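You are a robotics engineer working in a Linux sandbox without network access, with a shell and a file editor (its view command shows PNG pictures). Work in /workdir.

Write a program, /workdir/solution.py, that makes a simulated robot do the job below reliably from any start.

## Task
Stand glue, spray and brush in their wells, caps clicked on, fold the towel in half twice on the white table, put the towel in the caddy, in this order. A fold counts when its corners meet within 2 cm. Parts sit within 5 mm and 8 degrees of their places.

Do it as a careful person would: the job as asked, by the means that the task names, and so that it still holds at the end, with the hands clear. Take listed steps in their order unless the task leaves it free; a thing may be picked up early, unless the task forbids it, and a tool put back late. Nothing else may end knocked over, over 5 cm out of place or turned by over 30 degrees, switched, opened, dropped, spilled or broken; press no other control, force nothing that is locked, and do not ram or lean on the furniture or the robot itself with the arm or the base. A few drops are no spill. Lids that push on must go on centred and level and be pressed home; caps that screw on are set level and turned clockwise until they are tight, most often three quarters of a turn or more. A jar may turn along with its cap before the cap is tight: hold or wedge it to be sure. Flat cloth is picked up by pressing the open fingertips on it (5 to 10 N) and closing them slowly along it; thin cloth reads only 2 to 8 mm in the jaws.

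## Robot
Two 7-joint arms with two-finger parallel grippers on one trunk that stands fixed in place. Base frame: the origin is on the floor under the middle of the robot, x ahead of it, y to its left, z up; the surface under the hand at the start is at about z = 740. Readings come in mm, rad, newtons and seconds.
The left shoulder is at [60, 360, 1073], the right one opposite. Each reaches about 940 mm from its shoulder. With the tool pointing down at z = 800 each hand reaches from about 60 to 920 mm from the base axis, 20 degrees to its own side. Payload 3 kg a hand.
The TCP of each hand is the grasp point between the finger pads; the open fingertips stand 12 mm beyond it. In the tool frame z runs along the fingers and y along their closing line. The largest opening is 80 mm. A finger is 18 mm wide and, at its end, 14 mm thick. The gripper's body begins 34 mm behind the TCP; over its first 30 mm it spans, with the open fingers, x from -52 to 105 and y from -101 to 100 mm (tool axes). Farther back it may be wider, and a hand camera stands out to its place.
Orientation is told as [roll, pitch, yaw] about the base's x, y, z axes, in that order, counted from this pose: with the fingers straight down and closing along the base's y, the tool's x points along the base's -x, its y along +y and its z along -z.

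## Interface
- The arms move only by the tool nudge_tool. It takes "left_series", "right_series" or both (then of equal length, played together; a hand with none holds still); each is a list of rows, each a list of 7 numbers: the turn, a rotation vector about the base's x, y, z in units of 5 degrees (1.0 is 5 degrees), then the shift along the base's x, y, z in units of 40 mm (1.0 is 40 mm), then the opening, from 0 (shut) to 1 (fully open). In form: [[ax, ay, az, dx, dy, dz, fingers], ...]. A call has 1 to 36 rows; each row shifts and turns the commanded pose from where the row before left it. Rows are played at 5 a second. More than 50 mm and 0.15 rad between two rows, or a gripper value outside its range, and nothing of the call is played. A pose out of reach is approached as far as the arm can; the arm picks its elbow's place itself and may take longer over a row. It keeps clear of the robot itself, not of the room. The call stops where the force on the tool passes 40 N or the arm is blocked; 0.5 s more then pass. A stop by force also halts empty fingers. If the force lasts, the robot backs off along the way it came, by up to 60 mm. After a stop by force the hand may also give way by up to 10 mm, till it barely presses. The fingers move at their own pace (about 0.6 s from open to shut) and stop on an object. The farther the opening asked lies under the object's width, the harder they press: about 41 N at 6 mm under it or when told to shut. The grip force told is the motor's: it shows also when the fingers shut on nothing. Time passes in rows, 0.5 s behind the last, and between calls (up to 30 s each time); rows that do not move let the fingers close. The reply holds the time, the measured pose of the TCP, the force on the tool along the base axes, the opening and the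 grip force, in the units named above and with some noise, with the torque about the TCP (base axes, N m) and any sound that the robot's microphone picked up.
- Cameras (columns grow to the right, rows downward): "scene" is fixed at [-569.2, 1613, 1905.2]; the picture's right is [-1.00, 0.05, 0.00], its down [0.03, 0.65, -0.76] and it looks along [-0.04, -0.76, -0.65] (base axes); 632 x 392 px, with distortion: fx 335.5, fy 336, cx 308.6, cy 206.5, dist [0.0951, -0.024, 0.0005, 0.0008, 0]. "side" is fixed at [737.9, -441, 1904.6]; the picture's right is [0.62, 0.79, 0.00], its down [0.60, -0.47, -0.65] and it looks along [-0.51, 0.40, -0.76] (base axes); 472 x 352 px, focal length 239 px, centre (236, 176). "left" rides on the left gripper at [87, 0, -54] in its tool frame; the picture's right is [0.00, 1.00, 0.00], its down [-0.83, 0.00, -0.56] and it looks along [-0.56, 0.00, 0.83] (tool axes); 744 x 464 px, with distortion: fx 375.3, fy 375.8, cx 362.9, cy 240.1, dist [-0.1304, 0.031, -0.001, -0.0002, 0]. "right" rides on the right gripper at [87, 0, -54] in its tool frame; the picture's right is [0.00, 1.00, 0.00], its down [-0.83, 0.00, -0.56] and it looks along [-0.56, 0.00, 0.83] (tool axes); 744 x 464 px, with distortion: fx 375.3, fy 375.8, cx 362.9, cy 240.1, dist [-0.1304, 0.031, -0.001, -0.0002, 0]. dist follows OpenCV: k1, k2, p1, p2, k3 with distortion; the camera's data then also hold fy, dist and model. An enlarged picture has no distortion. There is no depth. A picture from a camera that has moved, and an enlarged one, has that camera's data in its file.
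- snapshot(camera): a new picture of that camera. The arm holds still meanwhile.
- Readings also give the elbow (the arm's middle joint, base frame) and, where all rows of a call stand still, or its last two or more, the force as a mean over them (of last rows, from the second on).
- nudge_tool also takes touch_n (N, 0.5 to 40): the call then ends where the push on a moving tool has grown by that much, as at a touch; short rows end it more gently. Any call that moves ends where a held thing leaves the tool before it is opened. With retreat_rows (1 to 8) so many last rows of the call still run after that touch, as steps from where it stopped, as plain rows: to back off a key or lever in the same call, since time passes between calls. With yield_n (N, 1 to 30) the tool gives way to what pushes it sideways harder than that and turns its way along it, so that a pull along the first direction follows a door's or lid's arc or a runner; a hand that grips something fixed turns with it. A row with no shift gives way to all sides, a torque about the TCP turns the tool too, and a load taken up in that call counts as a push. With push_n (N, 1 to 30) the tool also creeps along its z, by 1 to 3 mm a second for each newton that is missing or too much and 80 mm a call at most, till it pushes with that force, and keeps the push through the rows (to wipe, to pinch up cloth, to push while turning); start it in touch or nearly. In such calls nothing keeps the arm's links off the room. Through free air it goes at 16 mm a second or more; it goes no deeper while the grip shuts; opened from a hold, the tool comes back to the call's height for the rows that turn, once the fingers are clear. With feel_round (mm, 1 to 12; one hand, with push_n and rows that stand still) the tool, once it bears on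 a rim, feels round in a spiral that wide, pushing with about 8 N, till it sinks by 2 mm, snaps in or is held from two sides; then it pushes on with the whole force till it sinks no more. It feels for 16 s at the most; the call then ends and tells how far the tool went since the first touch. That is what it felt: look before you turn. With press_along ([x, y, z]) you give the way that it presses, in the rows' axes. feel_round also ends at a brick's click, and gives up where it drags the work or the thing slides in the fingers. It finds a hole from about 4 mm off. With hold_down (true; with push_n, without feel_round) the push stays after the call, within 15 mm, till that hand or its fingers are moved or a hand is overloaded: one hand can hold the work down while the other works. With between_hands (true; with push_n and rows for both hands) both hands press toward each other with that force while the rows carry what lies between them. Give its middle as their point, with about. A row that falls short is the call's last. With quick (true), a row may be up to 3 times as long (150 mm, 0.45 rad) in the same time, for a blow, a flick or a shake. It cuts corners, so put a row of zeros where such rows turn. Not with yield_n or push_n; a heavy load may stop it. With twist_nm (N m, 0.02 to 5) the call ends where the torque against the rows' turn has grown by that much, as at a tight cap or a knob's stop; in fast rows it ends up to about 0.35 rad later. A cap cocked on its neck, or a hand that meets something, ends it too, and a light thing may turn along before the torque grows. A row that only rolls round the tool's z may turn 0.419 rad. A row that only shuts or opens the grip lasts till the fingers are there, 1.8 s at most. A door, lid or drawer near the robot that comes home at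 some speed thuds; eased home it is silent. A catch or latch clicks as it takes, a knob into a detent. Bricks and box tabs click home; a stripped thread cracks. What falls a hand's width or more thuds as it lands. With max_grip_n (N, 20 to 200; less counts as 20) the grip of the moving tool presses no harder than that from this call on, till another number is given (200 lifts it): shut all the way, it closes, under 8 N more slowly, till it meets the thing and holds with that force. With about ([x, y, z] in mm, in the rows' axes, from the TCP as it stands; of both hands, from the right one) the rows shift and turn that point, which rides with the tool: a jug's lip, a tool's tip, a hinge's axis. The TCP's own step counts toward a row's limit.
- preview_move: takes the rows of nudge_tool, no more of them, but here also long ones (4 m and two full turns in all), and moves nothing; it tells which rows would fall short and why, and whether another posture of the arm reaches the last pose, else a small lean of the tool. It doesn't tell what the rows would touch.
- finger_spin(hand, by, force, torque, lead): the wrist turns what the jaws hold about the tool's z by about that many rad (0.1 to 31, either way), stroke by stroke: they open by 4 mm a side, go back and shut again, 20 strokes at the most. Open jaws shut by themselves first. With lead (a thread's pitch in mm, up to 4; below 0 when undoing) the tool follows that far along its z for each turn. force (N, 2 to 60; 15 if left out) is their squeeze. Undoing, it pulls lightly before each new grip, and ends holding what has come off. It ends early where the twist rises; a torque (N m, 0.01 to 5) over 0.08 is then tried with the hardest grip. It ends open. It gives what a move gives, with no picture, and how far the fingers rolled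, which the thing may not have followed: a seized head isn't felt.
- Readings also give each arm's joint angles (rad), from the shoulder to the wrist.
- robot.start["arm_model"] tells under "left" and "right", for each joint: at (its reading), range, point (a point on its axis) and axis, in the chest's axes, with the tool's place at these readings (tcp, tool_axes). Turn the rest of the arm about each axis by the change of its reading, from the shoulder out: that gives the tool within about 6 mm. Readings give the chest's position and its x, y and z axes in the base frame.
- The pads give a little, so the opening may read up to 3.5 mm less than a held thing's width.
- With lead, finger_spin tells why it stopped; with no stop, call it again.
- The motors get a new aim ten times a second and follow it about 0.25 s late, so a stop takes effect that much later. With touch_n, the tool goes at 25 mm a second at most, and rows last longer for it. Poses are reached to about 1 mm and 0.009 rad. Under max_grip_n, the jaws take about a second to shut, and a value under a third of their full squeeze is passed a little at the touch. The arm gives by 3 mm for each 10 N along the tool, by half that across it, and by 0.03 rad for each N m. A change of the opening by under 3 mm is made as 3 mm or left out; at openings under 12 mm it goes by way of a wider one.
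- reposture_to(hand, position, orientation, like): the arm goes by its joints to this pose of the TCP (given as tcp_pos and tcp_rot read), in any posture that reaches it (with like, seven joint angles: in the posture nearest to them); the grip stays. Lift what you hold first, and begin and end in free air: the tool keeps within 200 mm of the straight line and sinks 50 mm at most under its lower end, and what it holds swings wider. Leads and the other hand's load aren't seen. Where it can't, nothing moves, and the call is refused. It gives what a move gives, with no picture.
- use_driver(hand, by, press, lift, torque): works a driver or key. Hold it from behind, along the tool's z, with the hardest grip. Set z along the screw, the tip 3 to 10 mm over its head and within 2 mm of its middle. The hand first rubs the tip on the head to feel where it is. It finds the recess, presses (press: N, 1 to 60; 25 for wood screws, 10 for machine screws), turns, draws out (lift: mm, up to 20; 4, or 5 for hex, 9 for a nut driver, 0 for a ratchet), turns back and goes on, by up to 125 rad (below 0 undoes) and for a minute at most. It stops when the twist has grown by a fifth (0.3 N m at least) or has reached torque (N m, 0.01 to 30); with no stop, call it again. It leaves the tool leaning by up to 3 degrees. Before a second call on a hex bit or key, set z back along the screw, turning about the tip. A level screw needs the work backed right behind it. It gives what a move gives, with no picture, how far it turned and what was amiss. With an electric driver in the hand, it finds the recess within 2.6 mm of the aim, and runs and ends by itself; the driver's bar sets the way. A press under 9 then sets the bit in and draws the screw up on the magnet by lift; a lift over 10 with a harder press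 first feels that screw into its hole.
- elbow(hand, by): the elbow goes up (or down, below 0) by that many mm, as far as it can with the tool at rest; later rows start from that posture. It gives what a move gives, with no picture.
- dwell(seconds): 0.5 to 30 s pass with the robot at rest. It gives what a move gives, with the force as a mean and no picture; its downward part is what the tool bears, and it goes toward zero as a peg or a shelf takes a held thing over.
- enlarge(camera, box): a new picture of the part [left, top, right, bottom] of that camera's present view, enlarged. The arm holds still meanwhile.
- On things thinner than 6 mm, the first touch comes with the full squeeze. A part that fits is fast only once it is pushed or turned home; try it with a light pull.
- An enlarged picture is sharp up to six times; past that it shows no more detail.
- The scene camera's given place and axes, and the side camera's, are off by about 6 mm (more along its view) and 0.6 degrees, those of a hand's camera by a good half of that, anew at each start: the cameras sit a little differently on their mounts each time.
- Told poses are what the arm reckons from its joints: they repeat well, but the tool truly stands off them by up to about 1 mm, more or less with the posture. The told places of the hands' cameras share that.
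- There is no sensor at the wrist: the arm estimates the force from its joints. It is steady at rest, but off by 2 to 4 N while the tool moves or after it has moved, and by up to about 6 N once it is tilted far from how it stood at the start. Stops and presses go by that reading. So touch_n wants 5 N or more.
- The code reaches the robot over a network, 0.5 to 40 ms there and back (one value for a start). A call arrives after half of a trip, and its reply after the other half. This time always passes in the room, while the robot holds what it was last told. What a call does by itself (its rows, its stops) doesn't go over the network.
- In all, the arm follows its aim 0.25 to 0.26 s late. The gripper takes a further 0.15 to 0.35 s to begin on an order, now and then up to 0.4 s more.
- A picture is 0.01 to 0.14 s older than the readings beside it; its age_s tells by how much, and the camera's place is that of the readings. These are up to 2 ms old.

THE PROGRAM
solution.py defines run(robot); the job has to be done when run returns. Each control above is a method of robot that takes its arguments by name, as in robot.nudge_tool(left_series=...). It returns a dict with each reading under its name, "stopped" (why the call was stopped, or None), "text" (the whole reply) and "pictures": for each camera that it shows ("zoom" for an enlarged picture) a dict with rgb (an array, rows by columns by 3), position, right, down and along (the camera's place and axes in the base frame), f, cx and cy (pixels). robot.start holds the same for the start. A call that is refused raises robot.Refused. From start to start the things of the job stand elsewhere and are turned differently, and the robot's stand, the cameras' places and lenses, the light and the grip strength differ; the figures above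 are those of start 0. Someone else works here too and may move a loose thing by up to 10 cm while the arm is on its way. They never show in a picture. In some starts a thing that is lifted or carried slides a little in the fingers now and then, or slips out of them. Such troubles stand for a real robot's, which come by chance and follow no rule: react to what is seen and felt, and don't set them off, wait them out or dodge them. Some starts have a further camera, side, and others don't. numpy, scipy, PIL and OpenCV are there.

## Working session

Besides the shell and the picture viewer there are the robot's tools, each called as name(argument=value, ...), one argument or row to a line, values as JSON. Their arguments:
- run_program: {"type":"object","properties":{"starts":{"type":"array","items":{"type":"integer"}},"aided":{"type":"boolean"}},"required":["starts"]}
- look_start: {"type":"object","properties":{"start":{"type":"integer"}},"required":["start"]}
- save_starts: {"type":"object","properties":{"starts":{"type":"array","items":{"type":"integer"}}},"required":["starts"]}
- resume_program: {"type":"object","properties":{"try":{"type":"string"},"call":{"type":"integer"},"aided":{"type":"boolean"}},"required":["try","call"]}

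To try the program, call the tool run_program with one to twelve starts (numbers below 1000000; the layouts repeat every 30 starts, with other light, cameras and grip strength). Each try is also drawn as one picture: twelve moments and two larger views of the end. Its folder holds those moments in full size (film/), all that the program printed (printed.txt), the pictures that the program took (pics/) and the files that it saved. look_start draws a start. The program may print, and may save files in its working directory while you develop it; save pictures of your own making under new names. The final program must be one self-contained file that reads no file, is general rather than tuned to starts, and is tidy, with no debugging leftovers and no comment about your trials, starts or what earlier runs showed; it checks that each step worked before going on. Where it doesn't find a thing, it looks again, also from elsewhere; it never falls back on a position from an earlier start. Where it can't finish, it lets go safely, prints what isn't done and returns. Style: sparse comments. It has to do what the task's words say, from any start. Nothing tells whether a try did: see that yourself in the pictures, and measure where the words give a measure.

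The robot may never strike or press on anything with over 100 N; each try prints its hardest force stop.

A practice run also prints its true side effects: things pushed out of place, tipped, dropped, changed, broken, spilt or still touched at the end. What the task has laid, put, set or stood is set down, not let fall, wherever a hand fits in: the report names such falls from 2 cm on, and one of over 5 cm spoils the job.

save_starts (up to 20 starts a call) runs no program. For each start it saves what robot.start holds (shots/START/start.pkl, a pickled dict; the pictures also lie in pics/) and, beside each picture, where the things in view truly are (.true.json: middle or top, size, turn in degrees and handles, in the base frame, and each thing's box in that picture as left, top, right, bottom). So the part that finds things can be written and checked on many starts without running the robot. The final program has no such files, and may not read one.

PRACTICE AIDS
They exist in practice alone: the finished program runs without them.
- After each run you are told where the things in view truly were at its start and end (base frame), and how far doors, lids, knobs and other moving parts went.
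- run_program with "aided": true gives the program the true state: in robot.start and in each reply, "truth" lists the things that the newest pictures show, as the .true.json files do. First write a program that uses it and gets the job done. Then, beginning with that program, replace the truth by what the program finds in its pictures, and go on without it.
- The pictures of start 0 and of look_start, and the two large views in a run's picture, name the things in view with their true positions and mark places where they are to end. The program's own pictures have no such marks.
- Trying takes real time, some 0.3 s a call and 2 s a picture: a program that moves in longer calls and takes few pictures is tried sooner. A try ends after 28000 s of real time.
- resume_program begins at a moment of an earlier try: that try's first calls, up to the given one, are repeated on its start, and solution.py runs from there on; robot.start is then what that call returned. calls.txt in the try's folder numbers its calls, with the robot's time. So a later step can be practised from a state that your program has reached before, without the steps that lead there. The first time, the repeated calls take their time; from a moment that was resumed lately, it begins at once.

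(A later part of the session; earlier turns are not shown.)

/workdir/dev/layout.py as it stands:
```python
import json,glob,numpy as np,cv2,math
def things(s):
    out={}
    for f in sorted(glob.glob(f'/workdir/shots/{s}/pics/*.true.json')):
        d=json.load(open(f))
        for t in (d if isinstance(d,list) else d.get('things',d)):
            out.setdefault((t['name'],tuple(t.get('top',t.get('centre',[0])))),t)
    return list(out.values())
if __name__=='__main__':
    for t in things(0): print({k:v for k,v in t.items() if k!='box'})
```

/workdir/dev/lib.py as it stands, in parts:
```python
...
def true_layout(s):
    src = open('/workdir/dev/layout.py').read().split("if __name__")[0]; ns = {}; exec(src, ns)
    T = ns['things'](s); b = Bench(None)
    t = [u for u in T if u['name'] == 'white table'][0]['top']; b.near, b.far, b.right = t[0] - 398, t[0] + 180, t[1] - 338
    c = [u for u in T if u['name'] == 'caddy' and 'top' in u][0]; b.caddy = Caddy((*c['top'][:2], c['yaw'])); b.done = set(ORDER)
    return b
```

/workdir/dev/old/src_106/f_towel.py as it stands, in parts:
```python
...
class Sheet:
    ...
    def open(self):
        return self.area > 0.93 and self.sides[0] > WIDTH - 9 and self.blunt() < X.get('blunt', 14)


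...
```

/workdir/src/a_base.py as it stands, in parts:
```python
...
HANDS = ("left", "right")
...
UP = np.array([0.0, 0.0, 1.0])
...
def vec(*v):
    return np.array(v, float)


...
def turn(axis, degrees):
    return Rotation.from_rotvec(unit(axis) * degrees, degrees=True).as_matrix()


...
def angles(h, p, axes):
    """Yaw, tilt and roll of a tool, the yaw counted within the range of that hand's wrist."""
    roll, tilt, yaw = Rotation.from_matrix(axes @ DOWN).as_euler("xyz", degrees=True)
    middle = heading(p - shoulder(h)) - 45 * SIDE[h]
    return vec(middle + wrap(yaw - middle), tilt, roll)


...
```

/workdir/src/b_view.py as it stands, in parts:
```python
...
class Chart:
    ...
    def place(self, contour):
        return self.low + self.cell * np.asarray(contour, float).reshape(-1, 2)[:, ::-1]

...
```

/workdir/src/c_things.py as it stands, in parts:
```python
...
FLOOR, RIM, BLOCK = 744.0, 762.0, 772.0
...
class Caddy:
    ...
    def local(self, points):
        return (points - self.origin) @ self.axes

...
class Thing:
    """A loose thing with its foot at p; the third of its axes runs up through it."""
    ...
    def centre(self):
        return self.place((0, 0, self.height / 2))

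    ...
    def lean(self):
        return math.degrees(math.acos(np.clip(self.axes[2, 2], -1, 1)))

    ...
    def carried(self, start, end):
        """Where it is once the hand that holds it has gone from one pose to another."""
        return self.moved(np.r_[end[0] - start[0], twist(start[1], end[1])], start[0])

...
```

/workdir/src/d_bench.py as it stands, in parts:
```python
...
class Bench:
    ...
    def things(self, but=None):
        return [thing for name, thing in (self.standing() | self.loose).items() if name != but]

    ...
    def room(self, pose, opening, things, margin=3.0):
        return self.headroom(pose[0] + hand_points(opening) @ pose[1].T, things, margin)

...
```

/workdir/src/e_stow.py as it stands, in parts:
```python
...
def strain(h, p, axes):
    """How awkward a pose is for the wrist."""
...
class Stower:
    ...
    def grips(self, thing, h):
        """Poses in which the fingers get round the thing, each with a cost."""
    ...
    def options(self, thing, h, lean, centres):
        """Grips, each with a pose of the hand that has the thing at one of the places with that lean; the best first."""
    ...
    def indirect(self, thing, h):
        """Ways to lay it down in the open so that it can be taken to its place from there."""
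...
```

```bash
cd /workdir; cat src/g_fold.py src/h_carry.py src/i_run.py
```

```text
    # ------------------------------------------------------------ folding

    def midline(self, sheet, way, insets):
        """Middle, heading and length of the line across `way` that halves the towel, less an inset at each end."""
        far, near = sheet.ends(way)
        left, right = ((far[h] + near[h]) / 2 for h in HANDS)
        left, right = left + insets[0] * unit(right - left), right + insets[1] * unit(left - right)
        return (left + right) / 2, heading(left - right) % 360, norm(left - right)

    def lay(self, span, tilts, y, rolls=(25, 45), beyond=35):
        """Legs that let the hanging halves down beyond the table's edge and draw them over it, which straightens their hems."""
        edge = self.bench.near
        end = max(edge + 240, 550)
        path = [(edge + 140, 930, 0.5), (edge - beyond, 930, 1), *[(edge - beyond, 930, 1)] * 3, (edge - beyond, 825, 1),
                (edge + 110, 815, 1), (edge + 150, 810, 0.9), (end - 62, 795, 0.45), (end - 22, 772, 0.2), (end, 762, 0)]
        return [{h: (p, turn((0, 1, 0), part * roll) @ axes)
                 for roll, (h, (p, axes)) in zip(rolls, abreast(vec(x, y, z), 90, span, tilts).items())} for x, z, part in path]

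    def lane_fits(self, legs):
        """Whether the left hand, and the cloth's side beside it, pass the caddy."""
        poses = [leg["left"] for leg in legs]
        between = [pose for a, b in zip(poses, poses[1:]) for pose in sweep("left", a, b, 3)]
        side = np.linspace(at(poses[1][0], PRESS), at(poses[-1][0], PRESS), 14) + (20, 18, 0)
        return (self.bench.caddy.level(side, 18).max() == TABLE
                and all(self.bench.room(pose, 30, self.bench.things(), 12) > 5 for pose in between))

    def lane(self, *lay):
        return next((y for y in np.arange(70 - lay[0] / 2, -400, -10) if self.lane_fits(self.lay(*lay[:2], y, *lay[2:]))), -400)

    def fold(self, middle, across, span, lean):
        """Lifts the towel by its midline, turns it parallel to the table's edge and lays it down; tells if both hands kept it."""
        rig = self.rig
        top, over = at(middle, 930), vec(480, self.lane(span, lean), 930)
        self.go([abreast(top, across, span, lean) | {"speed": 110}]
                + [abreast(top + f * (over - top), across + f * (90 - across), span, lean)
                   for f in np.linspace(0, 1, 2 + int(abs(across - 90) / 16))[1:]], speed=130, spin=0.11)
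        log('HANG', [rig.width(h) for h in HANDS]); rel(rig, 'hang')  #D
        kept = self.holding(HANDS)
        options = itertools.product((35, 22, 10), ((25, 45), (45, 45), (10, 55)), (lean, (lean[0] / 2, 1.2 * lean[1]), (-20, lean[1])))
        lays = (self.lay(span, tilts, self.lane(span, tilts, rolls, beyond), rolls, beyond) for beyond, rolls, tilts in options)
        legs = next((legs for legs in lays if rig.can(legs, 40)), None) or self.lay(span, lean, over[1])
        log('  lane', round(legs[0]['left'][0][1] - span / 2), [angles(h, *legs[1][h]).round().tolist() for h in HANDS], 'beyond', round(self.bench.near - legs[1]['left'][0][0]))  #D
        stop = rig.play(legs, speed=130, spin=0.11) if kept else True
        if stop:
            rig.play(legs[-4:], speed=130, spin=0.11)
        log('LAID', stop); rel(rig, 'laid')  #D
        kept = self.holding(HANDS)
        self.place = (rig.aim["left"][0] + rig.aim["right"][0]) / 2 - (70, 0, 0)
        self.let_go(HANDS, 30, (10, 0, 0))
        return kept

    def hover(self, poses, jaw):
        """Stops just over the poses; returns for each hand where to aim and the force that it reads in free air."""
        rig = self.rig
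        self.go(self.approach(poses) + [{h: (p + 14 * UP, None, jaw) for h, (p, _) in poses.items()} | {"speed": 100}])
        return {h: (p + np.clip(rig.aim[h][0] - rig.pos(h), -2, 2), rig.force(h)[2]) for h, (p, _) in poses.items()}

    def bear(self, h, p, free, force):
        """Sets the fingertips on the cloth with a force."""
        rig = self.rig
        if p is not None:
            rig.move(h, p + UP, speed=30)
        for _ in range(3):
            surplus = rig.force(h)[2] - free - force
            if abs(surplus) < 2:
                break
            rig.shift(h, 0.36 * surplus * UP, speed=25)

    def first_fold(self, sheet):
        middle, across, span = self.midline(sheet, sheet.axis(vec(1, 0, 0)), (16, 16))
        poses = abreast(at(middle, PRESS), across, span, (0, 0))
        mark('fold1', [p for p, _ in poses.values()]); c = tc(self.rig)  #D
        if not self.nip(poses, 44):
            self.let_go(HANDS)
            return False
        kept = self.fold(middle, across, span, (0, 0))
        pairlog(self.rig, c, across)  #D
        return kept

    def second_fold(self, sheet):
        """The right hand takes the folded side; the left one bites the open side until its opening tells of both layers."""
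        rig, lean = self.rig, (-19, -19)
        middle, across, span = self.midline(sheet, sheet.lengthwise(), (38, 12))
        poses = abreast(at(middle, PRESS + 3), across, span, lean)
        mark('fold2', [p for p, _ in poses.values()]); c = tc(self.rig)  #D
        marks = self.hover(poses, 44)
        self.bear("right", *marks["right"], 11)
        rig.grip("right", 0, max_grip_n=20)
        rig.shift("right", 18 * UP, speed=40)
        self.bear("left", *marks["left"], 12)
        for attempt in range(4):
            rig.grip("left", 0, max_grip_n=20)
            down = {h: (rig.aim[h][0],) for h in HANDS}
            rig.play([abreast(at(middle, 775), across, span, lean)], speed=60)
            take(rig, c, 'up')  #D
            if 3.2 < rig.width("left") < 8 or attempt == 3:
                break
            rig.play([down], speed=40)
            rig.grip("left", 44)
            self.bear("left", None, marks["left"][1], 12)
        kept = self.fold(middle, across, span, lean)
        rel(rig, 'PACKET')  #D
        return kept

    def run(self):
        sheet = self.look()
        for _ in range(4):
            sheet = self.spread(sheet)
            log('FLAT at call', _N[0], self.rig.read['time'])  #D
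            for folds, fold in enumerate((self.first_fold, self.second_fold), 1):
                kept = fold(sheet)
                sheet = self.look(420)
                log('FOLDED', folds, 'at call', _N[0], kept, sheet.shaped(folds), sheet.sides.round(), round(sheet.area, 3), sheet.blunt().round())  #D
                if not (kept and sheet.shaped(folds)):
                    break
            else:
                return
            if sheet.shaped(folds, 4) and self.unfold(sheet):
                sheet = self.look()
        raise Failed("the towel could not be folded evenly")


# ---------------------------------------------------------------- bringing the folded towel into the tray

NIP = 89.0
# Ways in from the caddy's -x side, each with a cost: x, y of the packet's middle and the heading of its closed corner.
HOME = (0, -12, 45)
ENTRIES = [
    (0, [(-208, -218, 45), HOME]),
    (100, [(-250, -55, 0), (-105, -55, 5), (-45, -45, 28), HOME]),
    (100, [(-45, -250, 90), (-45, -115, 85), (-33, -55, 62), HOME]),
    (200, [(-215, 45, -60), (-165, -15, -38), (-95, -45, -5), (-40, -38, 25), HOME]),
]


def steps(track):
    """A track of (x, y, heading) in steps of at most 25 mm and 8 degrees."""
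    parts = [np.linspace(a, b, 2 + int(max(norm((b - a)[:2]) / 25, abs(b[2] - a[2]) / 8)))[1:] for a, b in zip(track, track[1:])]
    return np.vstack([track[:1], *parts])


def square(state, half=81.0):
    return np.array([at(state, TABLE) + half * 2 ** 0.5 * toward(state[2] + a) for a in range(0, 360, 90)])


def eased(h, p, yaw):
    """A pose that leans toward or away from the shoulder just as far as the reach asks."""
    across = np.cross(at(p - shoulder(h), 0), UP)
    poses = ((p, turn(across, lean) @ tool(yaw)) for lean in sorted(range(-24, 31, 2), key=abs))
    return next((pose for pose in poses if 240 < stretch(h, *pose) < 660), (p, tool(yaw)))


class Carrier:
    """Moves the twice-folded towel without hanging it up, which would part its corners."""

    def __init__(self, folder):
        self.folder, self.bench, self.rig = folder, folder.bench, folder.rig
        self.state = vec(*folder.place[:2], -45)

    def look(self):
        """Finds the packet anew, keeping track of its closed corner."""
        for height in (330, 430, 560):
            p = at(self.state, TABLE + height)
            h = "left" if p[1] > -20 else "right"
            self.folder.make_way(h)
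            yaws = heading(p - shoulder(h)) - SIDE[h] * vec(0, 45, 90, 135)
            yaw = min(yaws, key=lambda yaw: abs(stretch(h, p - tool(yaw, 25) @ LENS, tool(yaw, 25)) - 480))
            view = self.bench.overlook(h, p, height, yaw)
            sheet = find_sheet(view, self.bench.far + 60, min(self.bench.caddy.level(p), FLOOR) + 5)
            if sheet:
                middle = sheet.box.mean(0)
                self.state = vec(*middle[:2], self.state[2] + wrap(heading(sheet.box[0] - sheet.box[1]) + 45 - self.state[2], 90))
                if sheet.whole:
                    draw_sheet(self.rig, view, sheet); log('STATE', self.state.round(), 'local', self.bench.caddy.local(middle)[:2].round(), round(wrap(self.state[2] - self.bench.caddy.pose[2]))); rel(self.rig, 'look')  #D
                    return sheet
        raise Failed("the folded towel was not found")

    def free(self, h, pose, opening):
        skin = hand_points(opening)
        body = pose[0] + skin[skin[:, 2] < -12] @ pose[1].T
        return (within_reach(h, *pose) and stretch(h, *pose) < 672 and self.bench.headroom(body, self.bench.things(), 3) > 2)

    def prefix(self, h, poses, opening):
        """How many of the poses the hand can go through."""
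        yaws = [angles(h, *pose)[0] for pose in poses]
        return next((k for k, pose in enumerate(poses)
                     if abs(yaws[k] - yaws[max(k - 1, 0)]) > 90 or not self.free(h, pose, opening)), len(poses))

    # ------------------------------------------------------------ sliding under two fingertips

    def way_to(self, goal):
        """A track on the table that keeps the packet off the caddy."""
        caddy, start = self.bench.caddy, self.state
        goal = vec(*goal[:2], start[2] + wrap(goal[2] - start[2]))
        track = np.linspace(start, goal, 12)
        for state in track[1:-1]:
            away = unit(at(state, 0) - caddy.place((0, 30, 0)))[:2]
            while caddy.level(np.vstack([np.linspace(a, b, 6) for a, b in zip(square(state), np.roll(square(state), 1, 0))]), 14).max() > TABLE:
                state[:2] += 4 * away
        return steps(track)

    def slide(self, track):
        """Slides the packet as far along the track as one hold allows."""
        rig, z = self.rig, min(self.bench.caddy.level(at(track[0], 0)), FLOOR) + 18
        options = []
        for h, yaw, tilt in itertools.product(HANDS, range(0, 360, 30), (0, 15, 28)):
            poses = [(at(state, z - 0.02 * tilt), tool(yaw + state[2] - track[0, 2], tilt)) for state in track]
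            count = self.prefix(h, poses, FULL)
            if count > 1:
                strain = max(abs(stretch(h, *pose) - 470) / 200 + abs(angles(h, *pose)[0] - easy_yaw(h, pose[0])) / 150 for pose in poses[:count])
                options.append((3 * count / len(track) + 2 * (count == len(track)) - tilt / 30 - strain / 3, h, poses[:count]))
        for _, h, poses in sorted(options, key=lambda option: -option[0])[:12]:
            self.folder.make_way(h)
            if rig.can(self.folder.approach({h: poses[0]}) + [{h: pose} for pose in poses[::2] + poses[-1:]]):
                log('SLIDE', h, len(poses), len(track), angles(h, *poses[0]).round(), angles(h, *poses[-1]).round())  #D
                mark = self.folder.hover({h: poses[0]}, FULL)[h]
                self.folder.bear(h, *mark, 8)
                offset = rig.aim[h][0] - poses[0][0]
                rig.play([{h: (p + offset, axes)} for p, axes in poses[1:]], speed=130)
                rig.move(h, at(rig.aim[h][0], 890), speed=150)
                self.state = track[len(poses) - 1].copy()
                return
        raise Failed("the folded towel is out of reach")

    # ------------------------------------------------------------ drawing it over the rim

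    def draw_poses(self, track, side, tilt):
        """The left hand on the packet's closed corner: nipping, along the track, and setting down."""
        def hold(state, z):
            return at(state, z) + NIP * toward(state[2]), state[2] - 90 * side

        p, yaw = hold(track[0], 16)
        return [(p + self.bench.caddy.level(p) * UP, tool(yaw, tilt)), *(eased("left", *hold(state, 800)) for state in track[1:]), eased("left", *hold(track[-1], FLOOR + 18))]

    def entries(self):
        """The ways into the tray that the hand can follow, the best first."""
        bench, caddy, found = self.bench, self.bench.caddy, []
        for (cost, way), mirror in itertools.product(ENTRIES, (1, -1)):
            track = steps(np.array([(*caddy.place((mirror * x, y, 0))[:2], caddy.pose[2] + 90 + mirror * (a - 90)) for x, y, a in way]))
            approach = self.way_to(track[0])
            corners = np.vstack([square(state)[:, 0] for state in np.vstack([approach, track])])
            beyond = np.maximum([bench.near - corners.min(), 3 * (corners.max() - bench.far - 15), track[0, 1] - caddy.pose[1] - 40], 0).sum()
            length = np.linalg.norm(np.diff(approach[:, :2], axis=0), axis=1).sum()
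            for tilt, side in itertools.product((0, 12, 24), (1, -1)):
                poses = self.draw_poses(track, side, tilt)
                if self.prefix("left", poses, 52) == len(poses):
                    found.append((length + 8 * beyond + 10 * tilt + cost, track, side, tilt))
                    break
        log('ENTRIES', [(round(f[0]), caddy.local(at(f[1][0], 0))[:2].round().tolist(), *f[2:]) for f in sorted(found, key=lambda entry: entry[0])[:4]])  #D
        return [entry[1:] for entry in sorted(found, key=lambda entry: entry[0])]

    def draw_in(self, track, side, tilt):
        rig, folder, h = self.rig, self.folder, "left"
        start = self.state + (0, 0, track[0, 2] - self.state[2] - wrap(track[0, 2] - self.state[2]))
        track = track + np.clip(np.linspace(1, -1, len(track)), 0, 1)[:, None] * (start - track[0])
        first, *poses, (end, axes) = self.draw_poses(track, side, tilt)
        folder.make_way(h)
        folder.bear(h, *folder.hover({h: first}, 52)[h], 11)
        rig.grip(h, 0, max_grip_n=40)
        rig.move(h, at(first[0], 795) + 8 * toward(start[2]), speed=80, max_grip_n=200)
        rel(rig, 'nipped')  #D
        if not folder.holding([h]):
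            return folder.let_go([h])
        stop = rig.play([{h: pose} for pose in poses], speed=125)
        rel(rig, 'dragged')  #D
        if stop or not folder.holding([h]):
            log('NOTE drag', stop)  #D
            self.state = track[np.linalg.norm([p - rig.pos(h) for p, _ in poses], axis=1).argmin()].copy()
            return folder.let_go([h])
        end, slope = end + 5 * toward(track[-1, 2]), abs(axes[2, 1])
        rig.move(h, end + max(10, 20 * slope) * UP, axes, speed=50)
        if slope < 0.1:
            folder.bear(h, end, rig.force(h)[2], 7)
        rig.grip(h, 48)
        rig.move(h, at(end, 890), speed=120)
        self.state = track[-1].copy()

    def run(self):
        self.folder.make_way("left")
        self.bench.measure_caddy("left")
        caddy, sheet = self.bench.caddy, self.look()
        for track, side, tilt in self.entries()[:1]:
            for _ in range(10):
                off = np.linalg.norm(track[:, :2] - self.state[:2], axis=1)
                if off[-1] < 45:
                    self.slide(steps([self.state, vec(*caddy.origin[:2], self.state[2] + wrap(track[-1, 2] - self.state[2], 90))]))
                elif (caddy.level(sheet.border) > TABLE).mean() > 0.12:
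                    self.draw_in(track[off.argmin():], side, tilt)
                elif off[0] < 15 and abs(wrap(self.state[2] - track[0, 2])) < 12:
                    log('STAGED at call', _N[0])  #D
                    self.draw_in(track, side, tilt)
                else:
                    self.slide(self.way_to(track[0]))
                sheet = self.look()
                if abs(caddy.local(sheet.border)[:, :2]).max() < 102:
                    return sheet
        raise Failed("the towel could not be brought into the tray")


# ---------------------------------------------------------------- the job

def withdraw(rig):
    """Sets down what the hands still hold and takes them clear."""
    for h in HANDS:
        rig.sync(h)
        if rig.jaw[h] < 1:
            rig.move(h, at(rig.aim[h][0], PRESS), touch_n=7)
            rig.grip(h, rig.width(h) + 20)
    rig.play([{h: (at(p, max(p[2], 910)),) for h, (p, _) in rig.aim.items()}], speed=100)
    for h in HANDS:
        rig.park(h)


def run(robot):
    rig = Rig(robot)
    bench = Bench(rig)
    due = ["standing glue, spray and brush in their wells, caps on", "folding the towel twice", "putting the towel in the caddy"]
    try:
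        rig.travel("left", vec(430, 280, 1000), tool(-90), FULL, height=930)
        rig.look("left")
        bench.measure_table()
        Stower(bench).run()
        log('STOWED at call', _N[0], rig.read['time'])  #D
        due.pop(0)
        folder = Folder(bench)
        folder.run()
        due.pop(0)
        packet = Carrier(folder).run()
        log('IN TRAY', packet.sides.round(), round(packet.area, 3), packet.blunt().round(), rig.read['time'])  #D
        if not packet.shaped(2, 1.5):
            raise Failed("its folds have shifted")
        due.pop(0)
    except (Failed, robot.Refused) as trouble:
        log('FAILED', trouble)  #D
        print(f"Not done: {'; '.join(due)} ({trouble}).")
    try:
        withdraw(rig)
    except (Failed, robot.Refused) as trouble:
        print(f"The hands are not clear: {trouble}.")
```

```bash
cd /workdir; cat dev/dbg.py dev/d2.py dev/full.py dev/lib.py dev/tl.sh dev/sl.sh dev/t3.py dev/t6.py dev/t7.py; ls; ls runs | tail -20
```

```text
import time as _time, pickle as _pickle
def log(*a):
    with open('log.txt', 'a') as f: print(*a, file=f)
_call = Rig.call
_N = [0]
LAST = {}
def _dbg_call(self, name, **args):
    t = _time.time()
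    L = _call(self, name, **args)
    _N[0] += 1
    if L.get('truth'):
        LAST.update({t_['name'] + ('T' if 'top' in t_ else ''): t_ for t_ in L['truth']})
    s = '#%d %s w%.1f' % (_N[0], name, _time.time() - t)
    if 'time' in L:
        s += ' t%.1f' % L['time']
        for h in HANDS:
            if h + '_series' in args or args.get('hand') == h or name == 'dwell':
                s += ' | %s %s r%s F%s w%.1f g%.0f' % (h[0].upper(), L[h + '_tcp_pos'], np.round(np.degrees(L[h + '_tcp_rot'])).astype(int).tolist(), L[h + '_wrist_force'], L[h + '_gripper_width'], L[h + '_grip_force'])
        known = ('stops so far', 'time', 'left_', 'right_', 'chest', 'left joints allow', 'right joints allow')
        extra = [l for l in L['text'].split('\n') if not l.startswith(known)]
        if 'out of reach' in L['text']: s += ' elbows %s %s joints %s %s' % (L['left_elbow'], L['right_elbow'], L['left_joint angles'], L['right_joint angles'])
        if extra: s += ' !! ' + ' / '.join(extra)
    elif name == 'preview_move':
        s += ' ' + L['text']
    else:
        s += ' ' + str(args)
    log(s)
    return L
Rig.call = _dbg_call
def corners(rig, cam='scene', fresh=True):
    if fresh: rig.call('snapshot', camera=cam)
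    t = LAST.get('towel')
    if t is None: return None
    log('   own', [[int(v) for v in c] for c in t['own_corners']], 'open', t.get('lies_open'), 'top', t.get('top_z'), {k: v for k, v in t.items() if k not in ('own_corners', 'lies_open', 'top_z', 'name', 'corners', 'centre')})
    return np.array(t['own_corners'])
TN = {'glue': 'glue stick', 'spray': 'bed spray', 'brush': 'nozzle brush'}
def tr(g, name, fresh=True):
    if 'truth' not in g.robot.start: return
    if fresh: g.call('snapshot', camera='side' if 'side' in g.robot.start['pictures'] else 'scene')
    t = LAST.get(TN.get(name, name)); c = LAST.get('caddyT')
    if t and c: log('   TRUE', name, t['centre'], 'tilt', t.get('tilt'), 'yaw', t.get('yaw'), '| caddy', c['top'], c['yaw'])
def show(v, things, caddy, tag):
    k = 2; im = cv2.resize(v.rgb, None, fx=k, fy=k, interpolation=cv2.INTER_CUBIC)
    for t in things:
        if t is None: continue
        pts, _ = t.contour(v)
        for p in v.project(t.place(pts)): cv2.circle(im, (int((p[0] + .5) * k), int((p[1] + .5) * k)), 1, (255, 255, 0), -1)
    if caddy:
        for p in v.project(caddy.points(v)): cv2.circle(im, (int((p[0] + .5) * k), int((p[1] + .5) * k)), 1, (0, 255, 0), -1)
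    cv2.imwrite('dbg_%03d_%s.jpg' % (_N[0], tag), im[..., ::-1])
def cmp(g, thing, well=False):
    if 'truth' not in g.robot.start: return
    g.call('snapshot', camera='scene'); t = LAST.get(TN.get(thing.name, thing.name))
    if t: log('   ERR', thing.name, (thing.place((0, 0, (thing.height + thing.parts[0][1][:, 2].min()) / 2)) - t['centre']).round(1), 'lean', round(thing.lean(), 1), 'true', t.get('tilt'), t.get('up', ''))
I = lambda v: np.round(v).astype(int).tolist()
def tc(g):
    if 'truth' not in g.robot.start: return None
    g.call('snapshot', camera='scene'); return np.array(LAST['towel']['own_corners'])
def spread(c):
    d = c[:, None] - c; return 'spread %.0f / %.0f' % (np.linalg.norm(d[..., :2], axis=2).max(), np.linalg.norm(d, axis=2).max())
def rel(g, note):
    c = tc(g)
    if c is None: return
    m = np.median(c, axis=0); log('REL', note, spread(c), [I(q - at(m, 740)) for q in c], [g.width(h) for h in HANDS])
def pairlog(g, c0, across):
    if c0 is None: return
    c = tc(g); o = np.argsort(-c0 @ toward(across)); w = toward(across - 90)
    log('STRIP top-bottom', [I(c[min(p, key=lambda k: c0[k] @ w)] - c[max(p, key=lambda k: c0[k] @ w)]) for p in (o[:2], o[2:])])
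def take(g, c0, note):
    if c0 is None: return log('TAKE', [g.width(h) for h in HANDS])
    c = tc(g); m = c0[:, 1].mean(); o = sorted(range(4), key=lambda k: (c0[k, 1] > m, -c0[k, 2]))
    log('TAKE', note, [I([c[k, 0] - c0[k, 0], (c[k, 1] - c0[k, 1]) * np.sign(m - c0[k, 1]), c[k, 2] - 740]) for k in o], [g.width(h) for h in HANDS], [round(g.force(h)[2]) for h in HANDS])
def zoomat(g, p, note, cam='scene', r=45):
    v = View(g.call('snapshot', camera=cam)['pictures'][cam]); u = v.project(p)
    z = g.call('enlarge', camera=cam, box=[int(u[0] - r), int(u[1] - .62 * r), int(u[0] + r), int(u[1] + .62 * r)])['pictures']['zoom']['rgb']; cv2.imwrite('pic_%03d_%s_zoom.png' % (_N[0], note), z[..., ::-1])
def resumed(robot):
    g = Rig(robot); g.read = g.call('dwell', seconds=0.5); g.call('snapshot', camera='scene'); robot.start['truth'] = []
    for h in HANDS: g.sync(h); g.jaw[h] = g.width(h) if g.width(h) > 12 else 0
    b = true_bench(g); t = LAST['white tableT']['top']; b.near, b.far, b.right = t[0] - 398, t[0] + 180, t[1] - 338
    b.loose = {}; b.done = set(ORDER)
    return g, b
SH = {'k': 0}
def draw_sheet(rig, view, sheet):
    ch = Chart(sheet.middle[:2] - 250, sheet.middle[:2] + 250, 1.0)
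    im = view.sample(view.rgb, ch.points(742)).copy()
    def ix(p): i = ch.index(p); return int(i[1]), int(i[0])
    for t in sheet.tips:
        p = t.p; cv2.circle(im, ix(p), 3, (0, 255, 0), 2); cv2.putText(im, '%d' % (100 * t.chance), (ix(p)[0] - 35, ix(p)[1] + 15), 0, 0.6, (0, 120, 0), 2)
        for r in t.runs:
            if norm(r) > 120: cv2.line(im, ix(p), ix(p + r), (0, 255, 255), 1)
    c = corners(rig, fresh=False)
    for k, q in enumerate(c if c is not None else ()):
        cv2.circle(im, ix(q), 4, (0, 0, 255), 2); cv2.putText(im, '%d:%d' % (k, q[2] - 740), (ix(q)[0] + 5, ix(q)[1]), 0, 0.6, (0, 0, 255), 2)
    cv2.putText(im, '%.2f %dx%d' % (sheet.area, *sheet.sides), (270, 490), 0, 0.8, (255, 255, 0), 2)
    SH.update(im=im, ix=ix, k=SH['k'] + 1); mark('', [])
    log('SHEET', SH['k'], 'area %.2f' % (sheet.area), np.round(sheet.sides), sheet.middle[:2].round(), np.linalg.norm(sheet.box - sheet.corners, axis=1).round())
def mark(note, pts):
    for p in pts: cv2.circle(SH['im'], SH['ix'](p), 8, (255, 0, 255), 2)
    cv2.putText(SH['im'], note, (10, 490), 0, 0.8, (255, 255, 0), 2)
    cv2.imwrite('top_%02d.jpg' % SH['k'], SH['im'][..., ::-1])
    if note: log('ACT', note)
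def true_bench(g):
    b = Bench(g)
    for t in g.robot.start['truth']: LAST[t['name'] + ('T' if 'top' in t else '')] = t
    if 'caddyT' not in LAST or 'white tableT' not in LAST: g.call('snapshot', camera='scene')
    c = LAST['caddyT']; b.caddy = Caddy((*c['top'][:2], c['yaw']))
    for n in ('glue', 'spray'):
        t = LAST.get(TN[n])
        if t: b.loose[n] = Thing(n, at(t['centre'], 744))
    b.done = {'glue', 'spray', 'brush', 'glue cap', 'spray cap'}; b.loose = {k + '_': v for k, v in b.loose.items()}
    return b
X = {}
def niplog(rig, poses, before): log('NIP', {h[0]: float(v) for h, v in before.items()}, [(rig.width(h), rig.read[h + '_grip_force']) for h in poses])

_job = run
def run(robot):
    try: _job(robot)
    except Exception:
        import traceback; log('CRASH', traceback.format_exc()[-600:].replace('\n', ' | '))
import sys,pickle,json,glob,time
from PIL import Image
for f in ('a_base','b_view','c_things','d_bench','f_towel'): exec(open('/workdir/src/%s.py'%f).read())
log=print
np.set_printoptions(precision=2,suppress=True,linewidth=170)
NOM=(vec(86.7,0,-53.5), np.array([[0,1,0],[-0.827,0,-0.5622],[-0.5622,0,0.827]]).T)
def rawview(png):
    d=json.load(open(png[:-4]+'.json')); d['rgb']=np.array(Image.open(png).convert('RGB'))
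    v=View(d); R=Rotation.from_matrix(v.axes@NOM[1].T).as_matrix(); v.tcp=(v.eye-R@NOM[0],R)
    return v
def loadview(png, jaw=80, cam=None):
    v=rawview(png)
    if cam is None: cam=Camera(v,*v.tcp); cam.pads=()
    return cam.placed(v,*v.tcp,jaw)
def camera_of(run,h,n=6):
    cam=None
    for f in sorted(glob.glob(run+'/pics/*_%s.png'%h))[:n]:
        v=rawview(f); cam=cam or Camera(v,*v.tcp)
        if not cam.pads: cam.calibrate(v)
    return cam
def draw(v,things=(),caddy=None,k=2):
    im=cv2.resize(v.rgb,None,fx=k,fy=k,interpolation=cv2.INTER_CUBIC)
    for t in things:
        if t is None: continue
        pts,_=t.contour(v)
        for p in v.project(t.place(pts)): cv2.circle(im,(int((p[0]+.5)*k),int((p[1]+.5)*k)),1,(255,255,0),-1)
    if caddy:
        for p in v.project(caddy.points(v)): cv2.circle(im,(int((p[0]+.5)*k),int((p[1]+.5)*k)),1,(0,255,0),-1)
    return im
COL={'blue':(0,0,160),'purple':(200,0,255),'green':(0,255,0),'red':(255,0,0),'yellow':(255,255,0),'orange':(255,128,0),'white':(200,200,200)}
def toneimg(v):
    im=np.zeros_like(v.rgb)
    for k,c in COL.items(): im[v.tones[k]]=c
    im[~v.open]//=3
    return im
def true_layout(s):
    src = open('/workdir/dev/layout.py').read().split("if __name__")[0]; ns = {}; exec(src, ns)
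    T = ns['things'](s); b = Bench(None)
    t = [u for u in T if u['name'] == 'white table'][0]['top']; b.near, b.far, b.right = t[0] - 398, t[0] + 180, t[1] - 338
    c = [u for u in T if u['name'] == 'caddy' and 'top' in u][0]; b.caddy = Caddy((*c['top'][:2], c['yaw'])); b.done = set(ORDER)
    return b
#!/bin/bash
cd /workdir; for d in runs/${1}_start${2:-*}; do echo "== $d"; grep -E "^(STOWED|FLAT|FOLDED|STRIP|REL (PACK|look|nipped|dragged)|TAKE|IN TRAY|FAILED|CRASH|NOTE|TROUBLE|SLIDE|STAGED|LAID [^N]|  lane|ACT smooth|ENTRIES)" $d/log.txt | cut -c1-${W:-150}; done
#!/bin/bash
cd /workdir; for d in runs/${1}_start${2:-*}; do echo "== $d"; python3 - $d/log.txt <<'PY' | sed 's/array//; s/the commanded.*//' | cut -c1-${W:-150}
import sys,re
pend=[]
for l in open(sys.argv[1]):
    l=l.rstrip()
    if l.startswith('#'): continue
    if re.match(r'  (found|hollow|agree)',l): pend.append(l.strip()); continue
    if l.startswith('==='): name=l[4:].strip(); continue
    if re.search('plan|draw out|pressed|TROUBLE',l) and pend:
        mine=[p for p in pend if re.match(r'\w+ %s (?!cap)'%name,p)]
        print('  '+name+': '+' | '.join(re.sub(r'\w+ %s '%name,lambda m:m[0][0]+' ',p) for p in mine[-5:]).replace('  ',' ').replace('array','')); pend=[]
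    if re.search('TROUBLE|NOTE|plan|TRUE|CRASH|STOWED',l): print(l.split('| caddy')[0])
PY
done
exec(open('/workdir/dev/lib.py').read())
exec(open('/workdir/src/e_stow.py').read()); exec(open('/workdir/src/f_towel.py').read()+open('/workdir/src/g_fold.py').read()); exec(open('/workdir/src/h_carry.py').read())
X=dict(cost=dict(corner=0, side=100, front=100, curve=200))
for s in range(30):
    t0=time.time(); b=true_layout(s); f=Folder(b); y=f.lane(110,(-19,-19)); f.place=vec(max(b.near+240,550)-70,y,0)
    print(s,'lane',round(f.lane(283,(0,0))),round(y),end=' '); c=Carrier(f); e=c.entries()
    if time.time()-t0>3: print('   slow',round(time.time()-t0,1))
exec(open('/workdir/dev/lib.py').read())
exec(open('/workdir/src/e_stow.py').read())
import re,os
log=lambda *a: None
def dataset():
    out=[]
    for run in sorted(glob.glob('/workdir/runs/08[58]_*')+glob.glob('/workdir/runs/086_start3')+glob.glob('/workdir/runs/10[789]_*')+glob.glob('/workdir/runs/11?_*')):
        L=[l.rstrip() for l in open(run+'/log.txt')]
        pics={h:sorted(glob.glob(run+'/pics/*_%s.png'%h))[1:] for h in HANDS}; n={h:0 for h in HANDS}; cams={}
        cur=None; W={}; name=None; held=None; state=None
        for k,l in enumerate(L):
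            if l.startswith('STOWED'): break
            if ' dwell ' in l:
                for h,w in zip(HANDS,re.findall(r' w([\d.]+) g',l)): W[h]=float(w)
            m=re.match(r"#\d+ snapshot .*'(left|right)'",l)
            if m:
                h=m[1]; cur=(h,pics[h][n[h]],W.get(h,80)); n[h]+=1
                if state=='pre': held=cur; state='held'; first=True
            if l.startswith('==='): name=l[4:].strip()
            if l.startswith('  plan'): plan=l
            if l.startswith('  pre'): state='pre'; lean=float(re.search(r'lean ([\d.]+)',[x for x in L[k:k+3] if 'ERR' in x][0])[1]) if any('ERR' in x for x in L[k:k+3]) else None
            if l.startswith('  gauge') and first and lean is not None:
                first=False
                m=re.search(r'ERR (.*?) \[(.*?)\] lean ([\d.]+) true (\d+)',[x for x in L[k:k+3] if 'ERR' in x][0])
                if int(m[4])<90 and (lean<5 or name=='brush'): out.append(dict(run=run,name=name,held=held,hover=cur,err=np.array(m[2].split(),float),lean=lean,plan=plan,line=l))
    return out
CAM={}
def load(d):
    h=d['held'][0]; key=(d['run'],h)
    if key not in CAM: CAM[key]=camera_of(d['run'],h,6)
    a,b=(loadview(f,w,CAM[key]) for _,f,w in (d['held'],d['hover']))
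    p,R=a.tcp; name=d['name']
    if name=='brush':
        top=unit(at(R[:,0],0)); t=resting(name,Caddy((*p[:2],0)),(0,0,heading(top))); 
        t=Thing(name,t.p+at(p-t.place((0,0,62)),0)+ (p[2]-2.5-t.centre()[2]>3)*0*UP,t.axes)
        if p[2]<752: t.p[2]-=4
    else: t=Thing(name,at(p,FLOOR))
    moves=lambda R,l,u,s: np.array([[*1.5*R[:,1],0,0,0],[*l*unit(np.cross(R[:,1],UP)),0,0,0],[0,0,u,0,0,0],[0,0,0,*s*R[:,1]]])
    t=t.refined(a,moves(R,3,.03,.008),p); t=t.refined(a,moves(R,3,.03,.008),p); t=t.refined(a,np.c_[t.axes[:,:2].T,np.zeros((2,3))],t.p,span=(-1,12))
    return a,b,t,t.carried(a.tcp,b.tcp),moves
def support(thing,view,other):
    points,normals=thing.contour(view); px=view.project(thing.place(points))
    moved=abs(np.sum((view.project(other.place(points))-px)*normals,1))>2.5
    if moved.sum()<4: return np.nan
    _,found,seen=view.edges(px[moved],normals[moved],1.5)
    return found[seen].mean() if seen.any() else np.nan
if __name__=='__main__':
  for d in dataset():
    a,view,t0,held,mv=load(d); pivot,R=view.tcp; blank=np.zeros_like(view.open)
    moves=mv(R,1,1,math.radians(1))[1:]
    def score(q): return held.moved(q@moves,pivot).match(view,blank)[0]*(1-0.003*(abs(q[0])+abs(q[2])))
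    start=max((vec(0,-k,0) for k in range(0,26,2)),key=score)
    now=held.moved(climb(score,start,(2,2,4),2)[0]@moves,pivot); now=now.refined(view,mv(R,1,3,.03),pivot)
    if norm(now.p-held.p)>2.5 or norm(d['err'])>3:
        print(d['run'][14:],d['name'],'err',d['err'],'foot',(now.p-held.p).round(0),'centre',(now.centre()-held.centre()).round(0),'old %.2f new %.2f'%(support(held,view,now),support(now,view,held)),'tone %.2f %.2f'%(agreement(held,[view],[blank]),agreement(now,[view],[blank])))
__name__='x'; exec(open('/workdir/dev/t6.py').read())
def fit(held,view,mv,parts):
    r,g,b=np.moveaxis(cv2.GaussianBlur(view.image,(0,0),0.7),-1,0)+0.01
    view.tones['red']=(r>1.15*g)&(g<1.15*b)|view.tones['red']
    pivot,R=view.tcp; blank=np.zeros_like(view.open); moves=mv(R,1,1,math.radians(1))[1:]
    def score(q): return held.moved(q@moves,pivot).match(view,blank)[0]*(1-0.003*(abs(q[0])+abs(q[2])))
    start=max((vec(0,-k,0) for k in range(0,26,2)),key=score)
    now=held.moved(climb(score,start,(2,2,4),3)[0]@moves,pivot); n1=now
    now=now.refined(view,mv(R,1,3,.03),pivot,span=(-1,85))
    return n1,now,now.refined(view,np.c_[now.axes[:,:2].T,np.zeros((2,3))],now.p,span=(-1,12))
tiles=[]
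for d in dataset():
    if d['name']!='brush': continue
    a,b,t0,held,mv=load(d)
    # a better held pose: true height, foot fitted
    p,R=a.tcp; z0=min((751.6,747.6),key=lambda z:abs(z+2.6-p[2])); t0.p[2]+=z0-t0.centre()[2]
    best=max((t0.moved(np.r_[k*t0.axes[:,2],0,0,0],p) for k in range(-6,7)),key=lambda t:t.match(a,np.zeros_like(a.open))[0])
    t0=best.refined(a,mv(R,3,.03,.008),p); t0=t0.refined(a,np.c_[t0.axes[:,:2].T,np.zeros((2,3))],t0.p,span=(-1,12))
    held=t0.carried(a.tcp,b.tcp); ref=fit(t0,a,mv,None)[2].carried(a.tcp,b.tcp); n1,n2,now=fit(held,b,mv,None); Rb=b.tcp[1]; fw=unit(at(Rb[:,2],0))
    f=lambda t,u:[round(float((t.p-u.p)@fw),1),round(float((t.centre()-u.centre())@fw),1),round(float(t.p[2]-u.p[2]),1)]
    print(d['run'][14:],'true centre,z',round(float(-d['err']@fw),1),-d['err'][2],'tone',f(n1,held),'final',f(now,held),'ref',f(ref,held),'diff',f(now,ref))
    tiles.append(draw(b,[now],k=1)[240:464,270:460])
while len(tiles)%9: tiles.append(0*tiles[0])
Image.fromarray(np.vstack([np.hstack(tiles[k:k+9]) for k in range(0,len(tiles),9)])).save('/workdir/view/a.png')
dev
pics
runs
shots
solution.py
src
start0
view
099_start22
100_start22
101_start22
102_start22
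103_start22
104_start17
105_start21
106_start22
107_start30
107_start31
107_start32
107_start33
107_start34
107_start35
107_start36
107_start37
107_start38
107_start39
107_start40
107_start41
```

```bash
cd /workdir; cat dev/t5.py; bash dev/sl.sh 107 37 | head -60; nproc; free -g
```

```text
exec(open('/workdir/dev/lib.py').read())
log=lambda *a: None
TRUE={30:(480,129,7),31:(461,220,127),32:(457,165,-133),33:(424,41,7),34:(397,94,-97),35:(539,389,141),36:(548,102,84),37:(470,284,165),38:(629,24,1),39:(477,267,85),40:(509,303,174),41:(468,179,-14)}
for s,t in TRUE.items():
    run='/workdir/runs/107_start%d'%s
    al=sorted(glob.glob(run+'/pics/*_left.png'))[1:]
    for sel in (slice(2,4),slice(1,4)):
        v=rawview(al[0]); cam=Camera(v,*v.tcp); cam.placed(v,*v.tcp,80)
        views=[loadview(f,80,cam) for f in al[sel]]
        c=Caddy(t); out=[]; log=lambda *a: out.append(a)
        t0=time.time(); ok=cam.tune(views,c); dt=time.time()-t0; o=out[0]
        single=[c.refined(loadview(f,80,cam)) for f in al[0:4]]
        print(s,ok,*o[1:4],(o[4]-t).round(1),[(x.pose-t)[:2].round(1).tolist() if x else None for x in single],round(dt,1))
== runs/107_start37
  glue: a 0.75 [395. 247.] | f (([394.8, 246.7, 785.8]), 0, 0)
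  plan direct left [-39.   0.   0.] [-54.   0.   0.]
  spray: a 0.66 [513. 214.] | f (([513.1, 214.3, 792. ]), 0, 0)
  plan direct left [-38.   0.   0.] [-38.   0.   0.]
  brush: a 0.81 [500. 341. 525.] | f (([486.2, 344.3, 751.6]), 90, 165)
  plan direct left [-15. -15.   0.] [-105.   75.    0.]
  glue cap: a 0.76 [529. 273.] | h 1 0.81 0.0 | h 1 0.89 -0.0 | f (([529.4, 272.9, 757.4]), 0, 0)
  plan direct left [-46.   0.   0.] [-46.   0.   0.]
TROUBLE the left hand was stopped on its way: stopped in row 8 (left hand): the held thing left the tool; 
   TRUE glue cap [479.0, 274.0, 757.0] tilt 180 yaw -60.0 
  glue cap: f (([479.1, 273.6, 757.4]), 180, -90) | a 0.78 [479. 273.] | h 1 0.82 1.12 | h 1 0.89 1.16 | f (([478.7, 273.4, 757.4]), 180, -90)
NOTE draw out glue cap
  glue cap: f (([480.8, 279.2, 757.4]), 180, -90) | a 0.78 [481. 279.] | h 1 0.82 1.16 | h 1 0.89 1.15 | f (([480.7, 278.7, 757.4]), 180, -90)
NOTE draw out glue cap
  glue cap: f (([478.2, 289.7, 757.4]), 180, -90) | a 0.79 [479. 290.] | h 1 0.82 1.32 | h 1 0.89 1.23 | f (([478.8, 290.4, 757.4]), 180, -90)
NOTE draw out glue cap
  glue cap: f (([478.1, 296.9, 757.4]), 180, -90) | a 0.8 [479. 297.] | h 1 0.82 1.21 | h 1 0.89 1.36 | f (([478.7, 296.9, 757.4]), 180, -90)
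NOTE draw out glue cap
  spray cap: a 0.6 [411. 304.] | h 1 0.92 0.03 | h 1 0.85 0.0 | f (([410.7, 304.4, 760. ]), 0, 0)
  plan direct left [-29.   0.   0.] [-44.   0.   0.]
  glue cap: f (([474.4, 303. , 757.4]), 180, -90) | a 0.81 [474. 303.] | h 1 0.82 1.12 | h 1 0.89 1.13 | f (([473.9, 302.7, 757.4]), 180, -90)
NOTE draw out glue cap
  glue cap: h -1 0.52 0.02 | f (([506.5, 311.5, 757. ]), 90, -175) | a 0.86 [506. 312.  0.] | h -1 0.57 0.06 | f (([506.1, 311.7, 757. ]), 90, 180)
  plan direct left [ -0. -15.   0.] [45. 75. -0.]
NOTE slid [-4. -4. -2.] 13
NOTE felt 18.7
NOTE felt 19.1
NOTE felt 18.9
  glue cap: h -1 0.45 0.07 | f (([504.4, 314. , 757. ]), 90, 175) | a 0.87 [504. 314. -2.] | h -1 0.58 0.02 | f (([504.5, 314. , 757. ]), 90, 178)
  plan direct left [ -3. -15.   0.] [42. 75.  0.]
NOTE slid [-5. -4. -3.] 12
NOTE felt 19.5
NOTE slid [ 2.  2. -5.] 4
NOTE felt -4.1
STOWED at call 436 520.2
2
               total        used        free      shared  buff/cache   available
Mem:               3           0           3           0           0           3
Swap:              0           0           0
```

```bash
cd /workdir; cat > dev/t8.py <<'E'
exec(open('/workdir/dev/lib.py').read())
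exec(open('/workdir/src/e_stow.py').read())
b=true_layout(7); print(b.caddy.pose, b.near,b.far,b.right)
b.done={'glue','spray','brush'}
cap=Thing('glue cap',vec(479,274,FLOOR+26.8),turn((1,0,0),180)); b.loose={'glue cap':cap}
print(b.caddy.local(cap.centre()), cap.lean())
s=Stower(b)
for h in HANDS:
    g=list(s.grips(cap,h)); print(h,len(g),[(round(c,1),angles(h,*p).round().tolist(),p[0][2].round()) for c,p in g][:8])
    height=cap.radius+0.2*22
    centres=[b.caddy.place((x,y,FLOOR+height)) for x,y in ((0,-10),(-40,-40),(40,-40),(-40,30),(40,30))]
    o=list(itertools.islice(s.options(cap,h,112,centres),150)); print(len(o))
    print(len(list(s.indirect(cap,h))))
E
python3 dev/t8.py
```

```text
[470. 284. 165.] 248.0 826.0 -521.0
[-11.28   7.33 757.4 ] 180.0
left 39 [(np.float64(1.7), [-137.0, -15.0, -0.0], np.float64(765.0)), (np.float64(5.8), [-137.0, -15.0, -0.0], np.float64(769.0)), (np.float64(11.8), [-137.0, -15.0, -0.0], np.float64(775.0)), (np.float64(1.5), [-122.0, -15.0, 0.0], np.float64(765.0)), (np.float64(5.5), [-122.0, -15.0, 0.0], np.float64(769.0)), (np.float64(11.5), [-122.0, -15.0, 0.0], np.float64(775.0)), (np.float64(1.2), [-107.0, -15.0, 0.0], np.float64(765.0)), (np.float64(5.3), [-107.0, -15.0, 0.0], np.float64(769.0))]
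0
0
right 33 [(np.float64(1.8), [-28.0, -15.0, -0.0], np.float64(765.0)), (np.float64(5.8), [-28.0, -15.0, -0.0], np.float64(769.0)), (np.float64(11.8), [-28.0, -15.0, -0.0], np.float64(775.0)), (np.float64(1.5), [-13.0, -15.0, 0.0], np.float64(765.0)), (np.float64(5.5), [-13.0, -15.0, 0.0], np.float64(769.0)), (np.float64(11.5), [-13.0, -15.0, 0.0], np.float64(775.0)), (np.float64(3.2), [2.0, -15.0, -0.0], np.float64(765.0)), (np.float64(7.3), [2.0, -15.0, -0.0], np.float64(769.0))]
0
0
```

```bash
cd /workdir; cat >> dev/t8.py <<'E'
h='left'; c,pick=list(s.grips(cap,h))[6]
for sign in (1,-1):
    spin=turn(sign*pick[1][:,1],68); centre=centres[0]
    for a in range(0,360,45):
        whole=turn(UP,a)@spin; place=(centre+whole@(pick[0]-cap.centre()),whole@pick[1])
        print(sign,a,angles(h,*place).round(),place[0].round(),round(place[1][2,0],2),round(strain(h,*place),1),[round(b.room(place,2*cap.radius+18,b.things('glue cap'),m),1) for m in (3,9)], round(cap.carried(pick,place).lean()))
E
python3 dev/t8.py | tail -16
```

```text
1 0 [-107.   53.    0.] [471. 287. 764.] 0.8 0.9 [-43.9, -51.7] 112
1 45 [-62.  53.   0.] [476. 287. 764.] 0.8 0.6 [-45.2, -52.4] 112
1 90 [-17.  53.   0.] [479. 292. 764.] 0.8 2.1 [-2.8, -2.8] 112
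1 135 [28. 53.  0.] [479. 297. 764.] 0.8 1.1 [-2.8, -2.8] 112
1 180 [73. 53.  0.] [475. 300. 764.] 0.8 0.4 [-2.8, -2.8] 112
1 225 [118.  53.   0.] [469. 300. 764.] 0.8 11.9 [-2.8, -2.8] 112
1 270 [-197.   53.    0.] [466. 296. 764.] 0.8 13.4 [-2.8, -2.8] 112
1 315 [-152.   53.    0.] [466. 290. 764.] 0.8 12.4 [-45.2, -52.4] 112
-1 0 [-107.  -83.    0.] [475. 300. 764.] -0.99 1.3 [-92.2, -93.8] 112
-1 45 [-62. -83.  -0.] [469. 300. 764.] -0.99 0.6 [-79.1, -92.2] 112
-1 90 [-17. -83.  -0.] [466. 296. 764.] -0.99 0.2 [-79.1, -92.2] 112
-1 135 [ 28. -83.  -0.] [466. 290. 764.] -0.99 1.0 [-116.4, -116.4] 112
-1 180 [ 73. -83.   0.] [471. 287. 764.] -0.99 1.7 [-116.4, -116.4] 112
-1 225 [118. -83.  -0.] [476. 287. 764.] -0.99 2.5 [-96.9, -97.6] 112
-1 270 [-197.  -83.   -0.] [479. 292. 764.] -0.99 2.8 [-79.1, -92.2] 112
-1 315 [-152.  -83.    0.] [479. 297. 764.] -0.99 2.1 [-79.1, -79.1] 112
```

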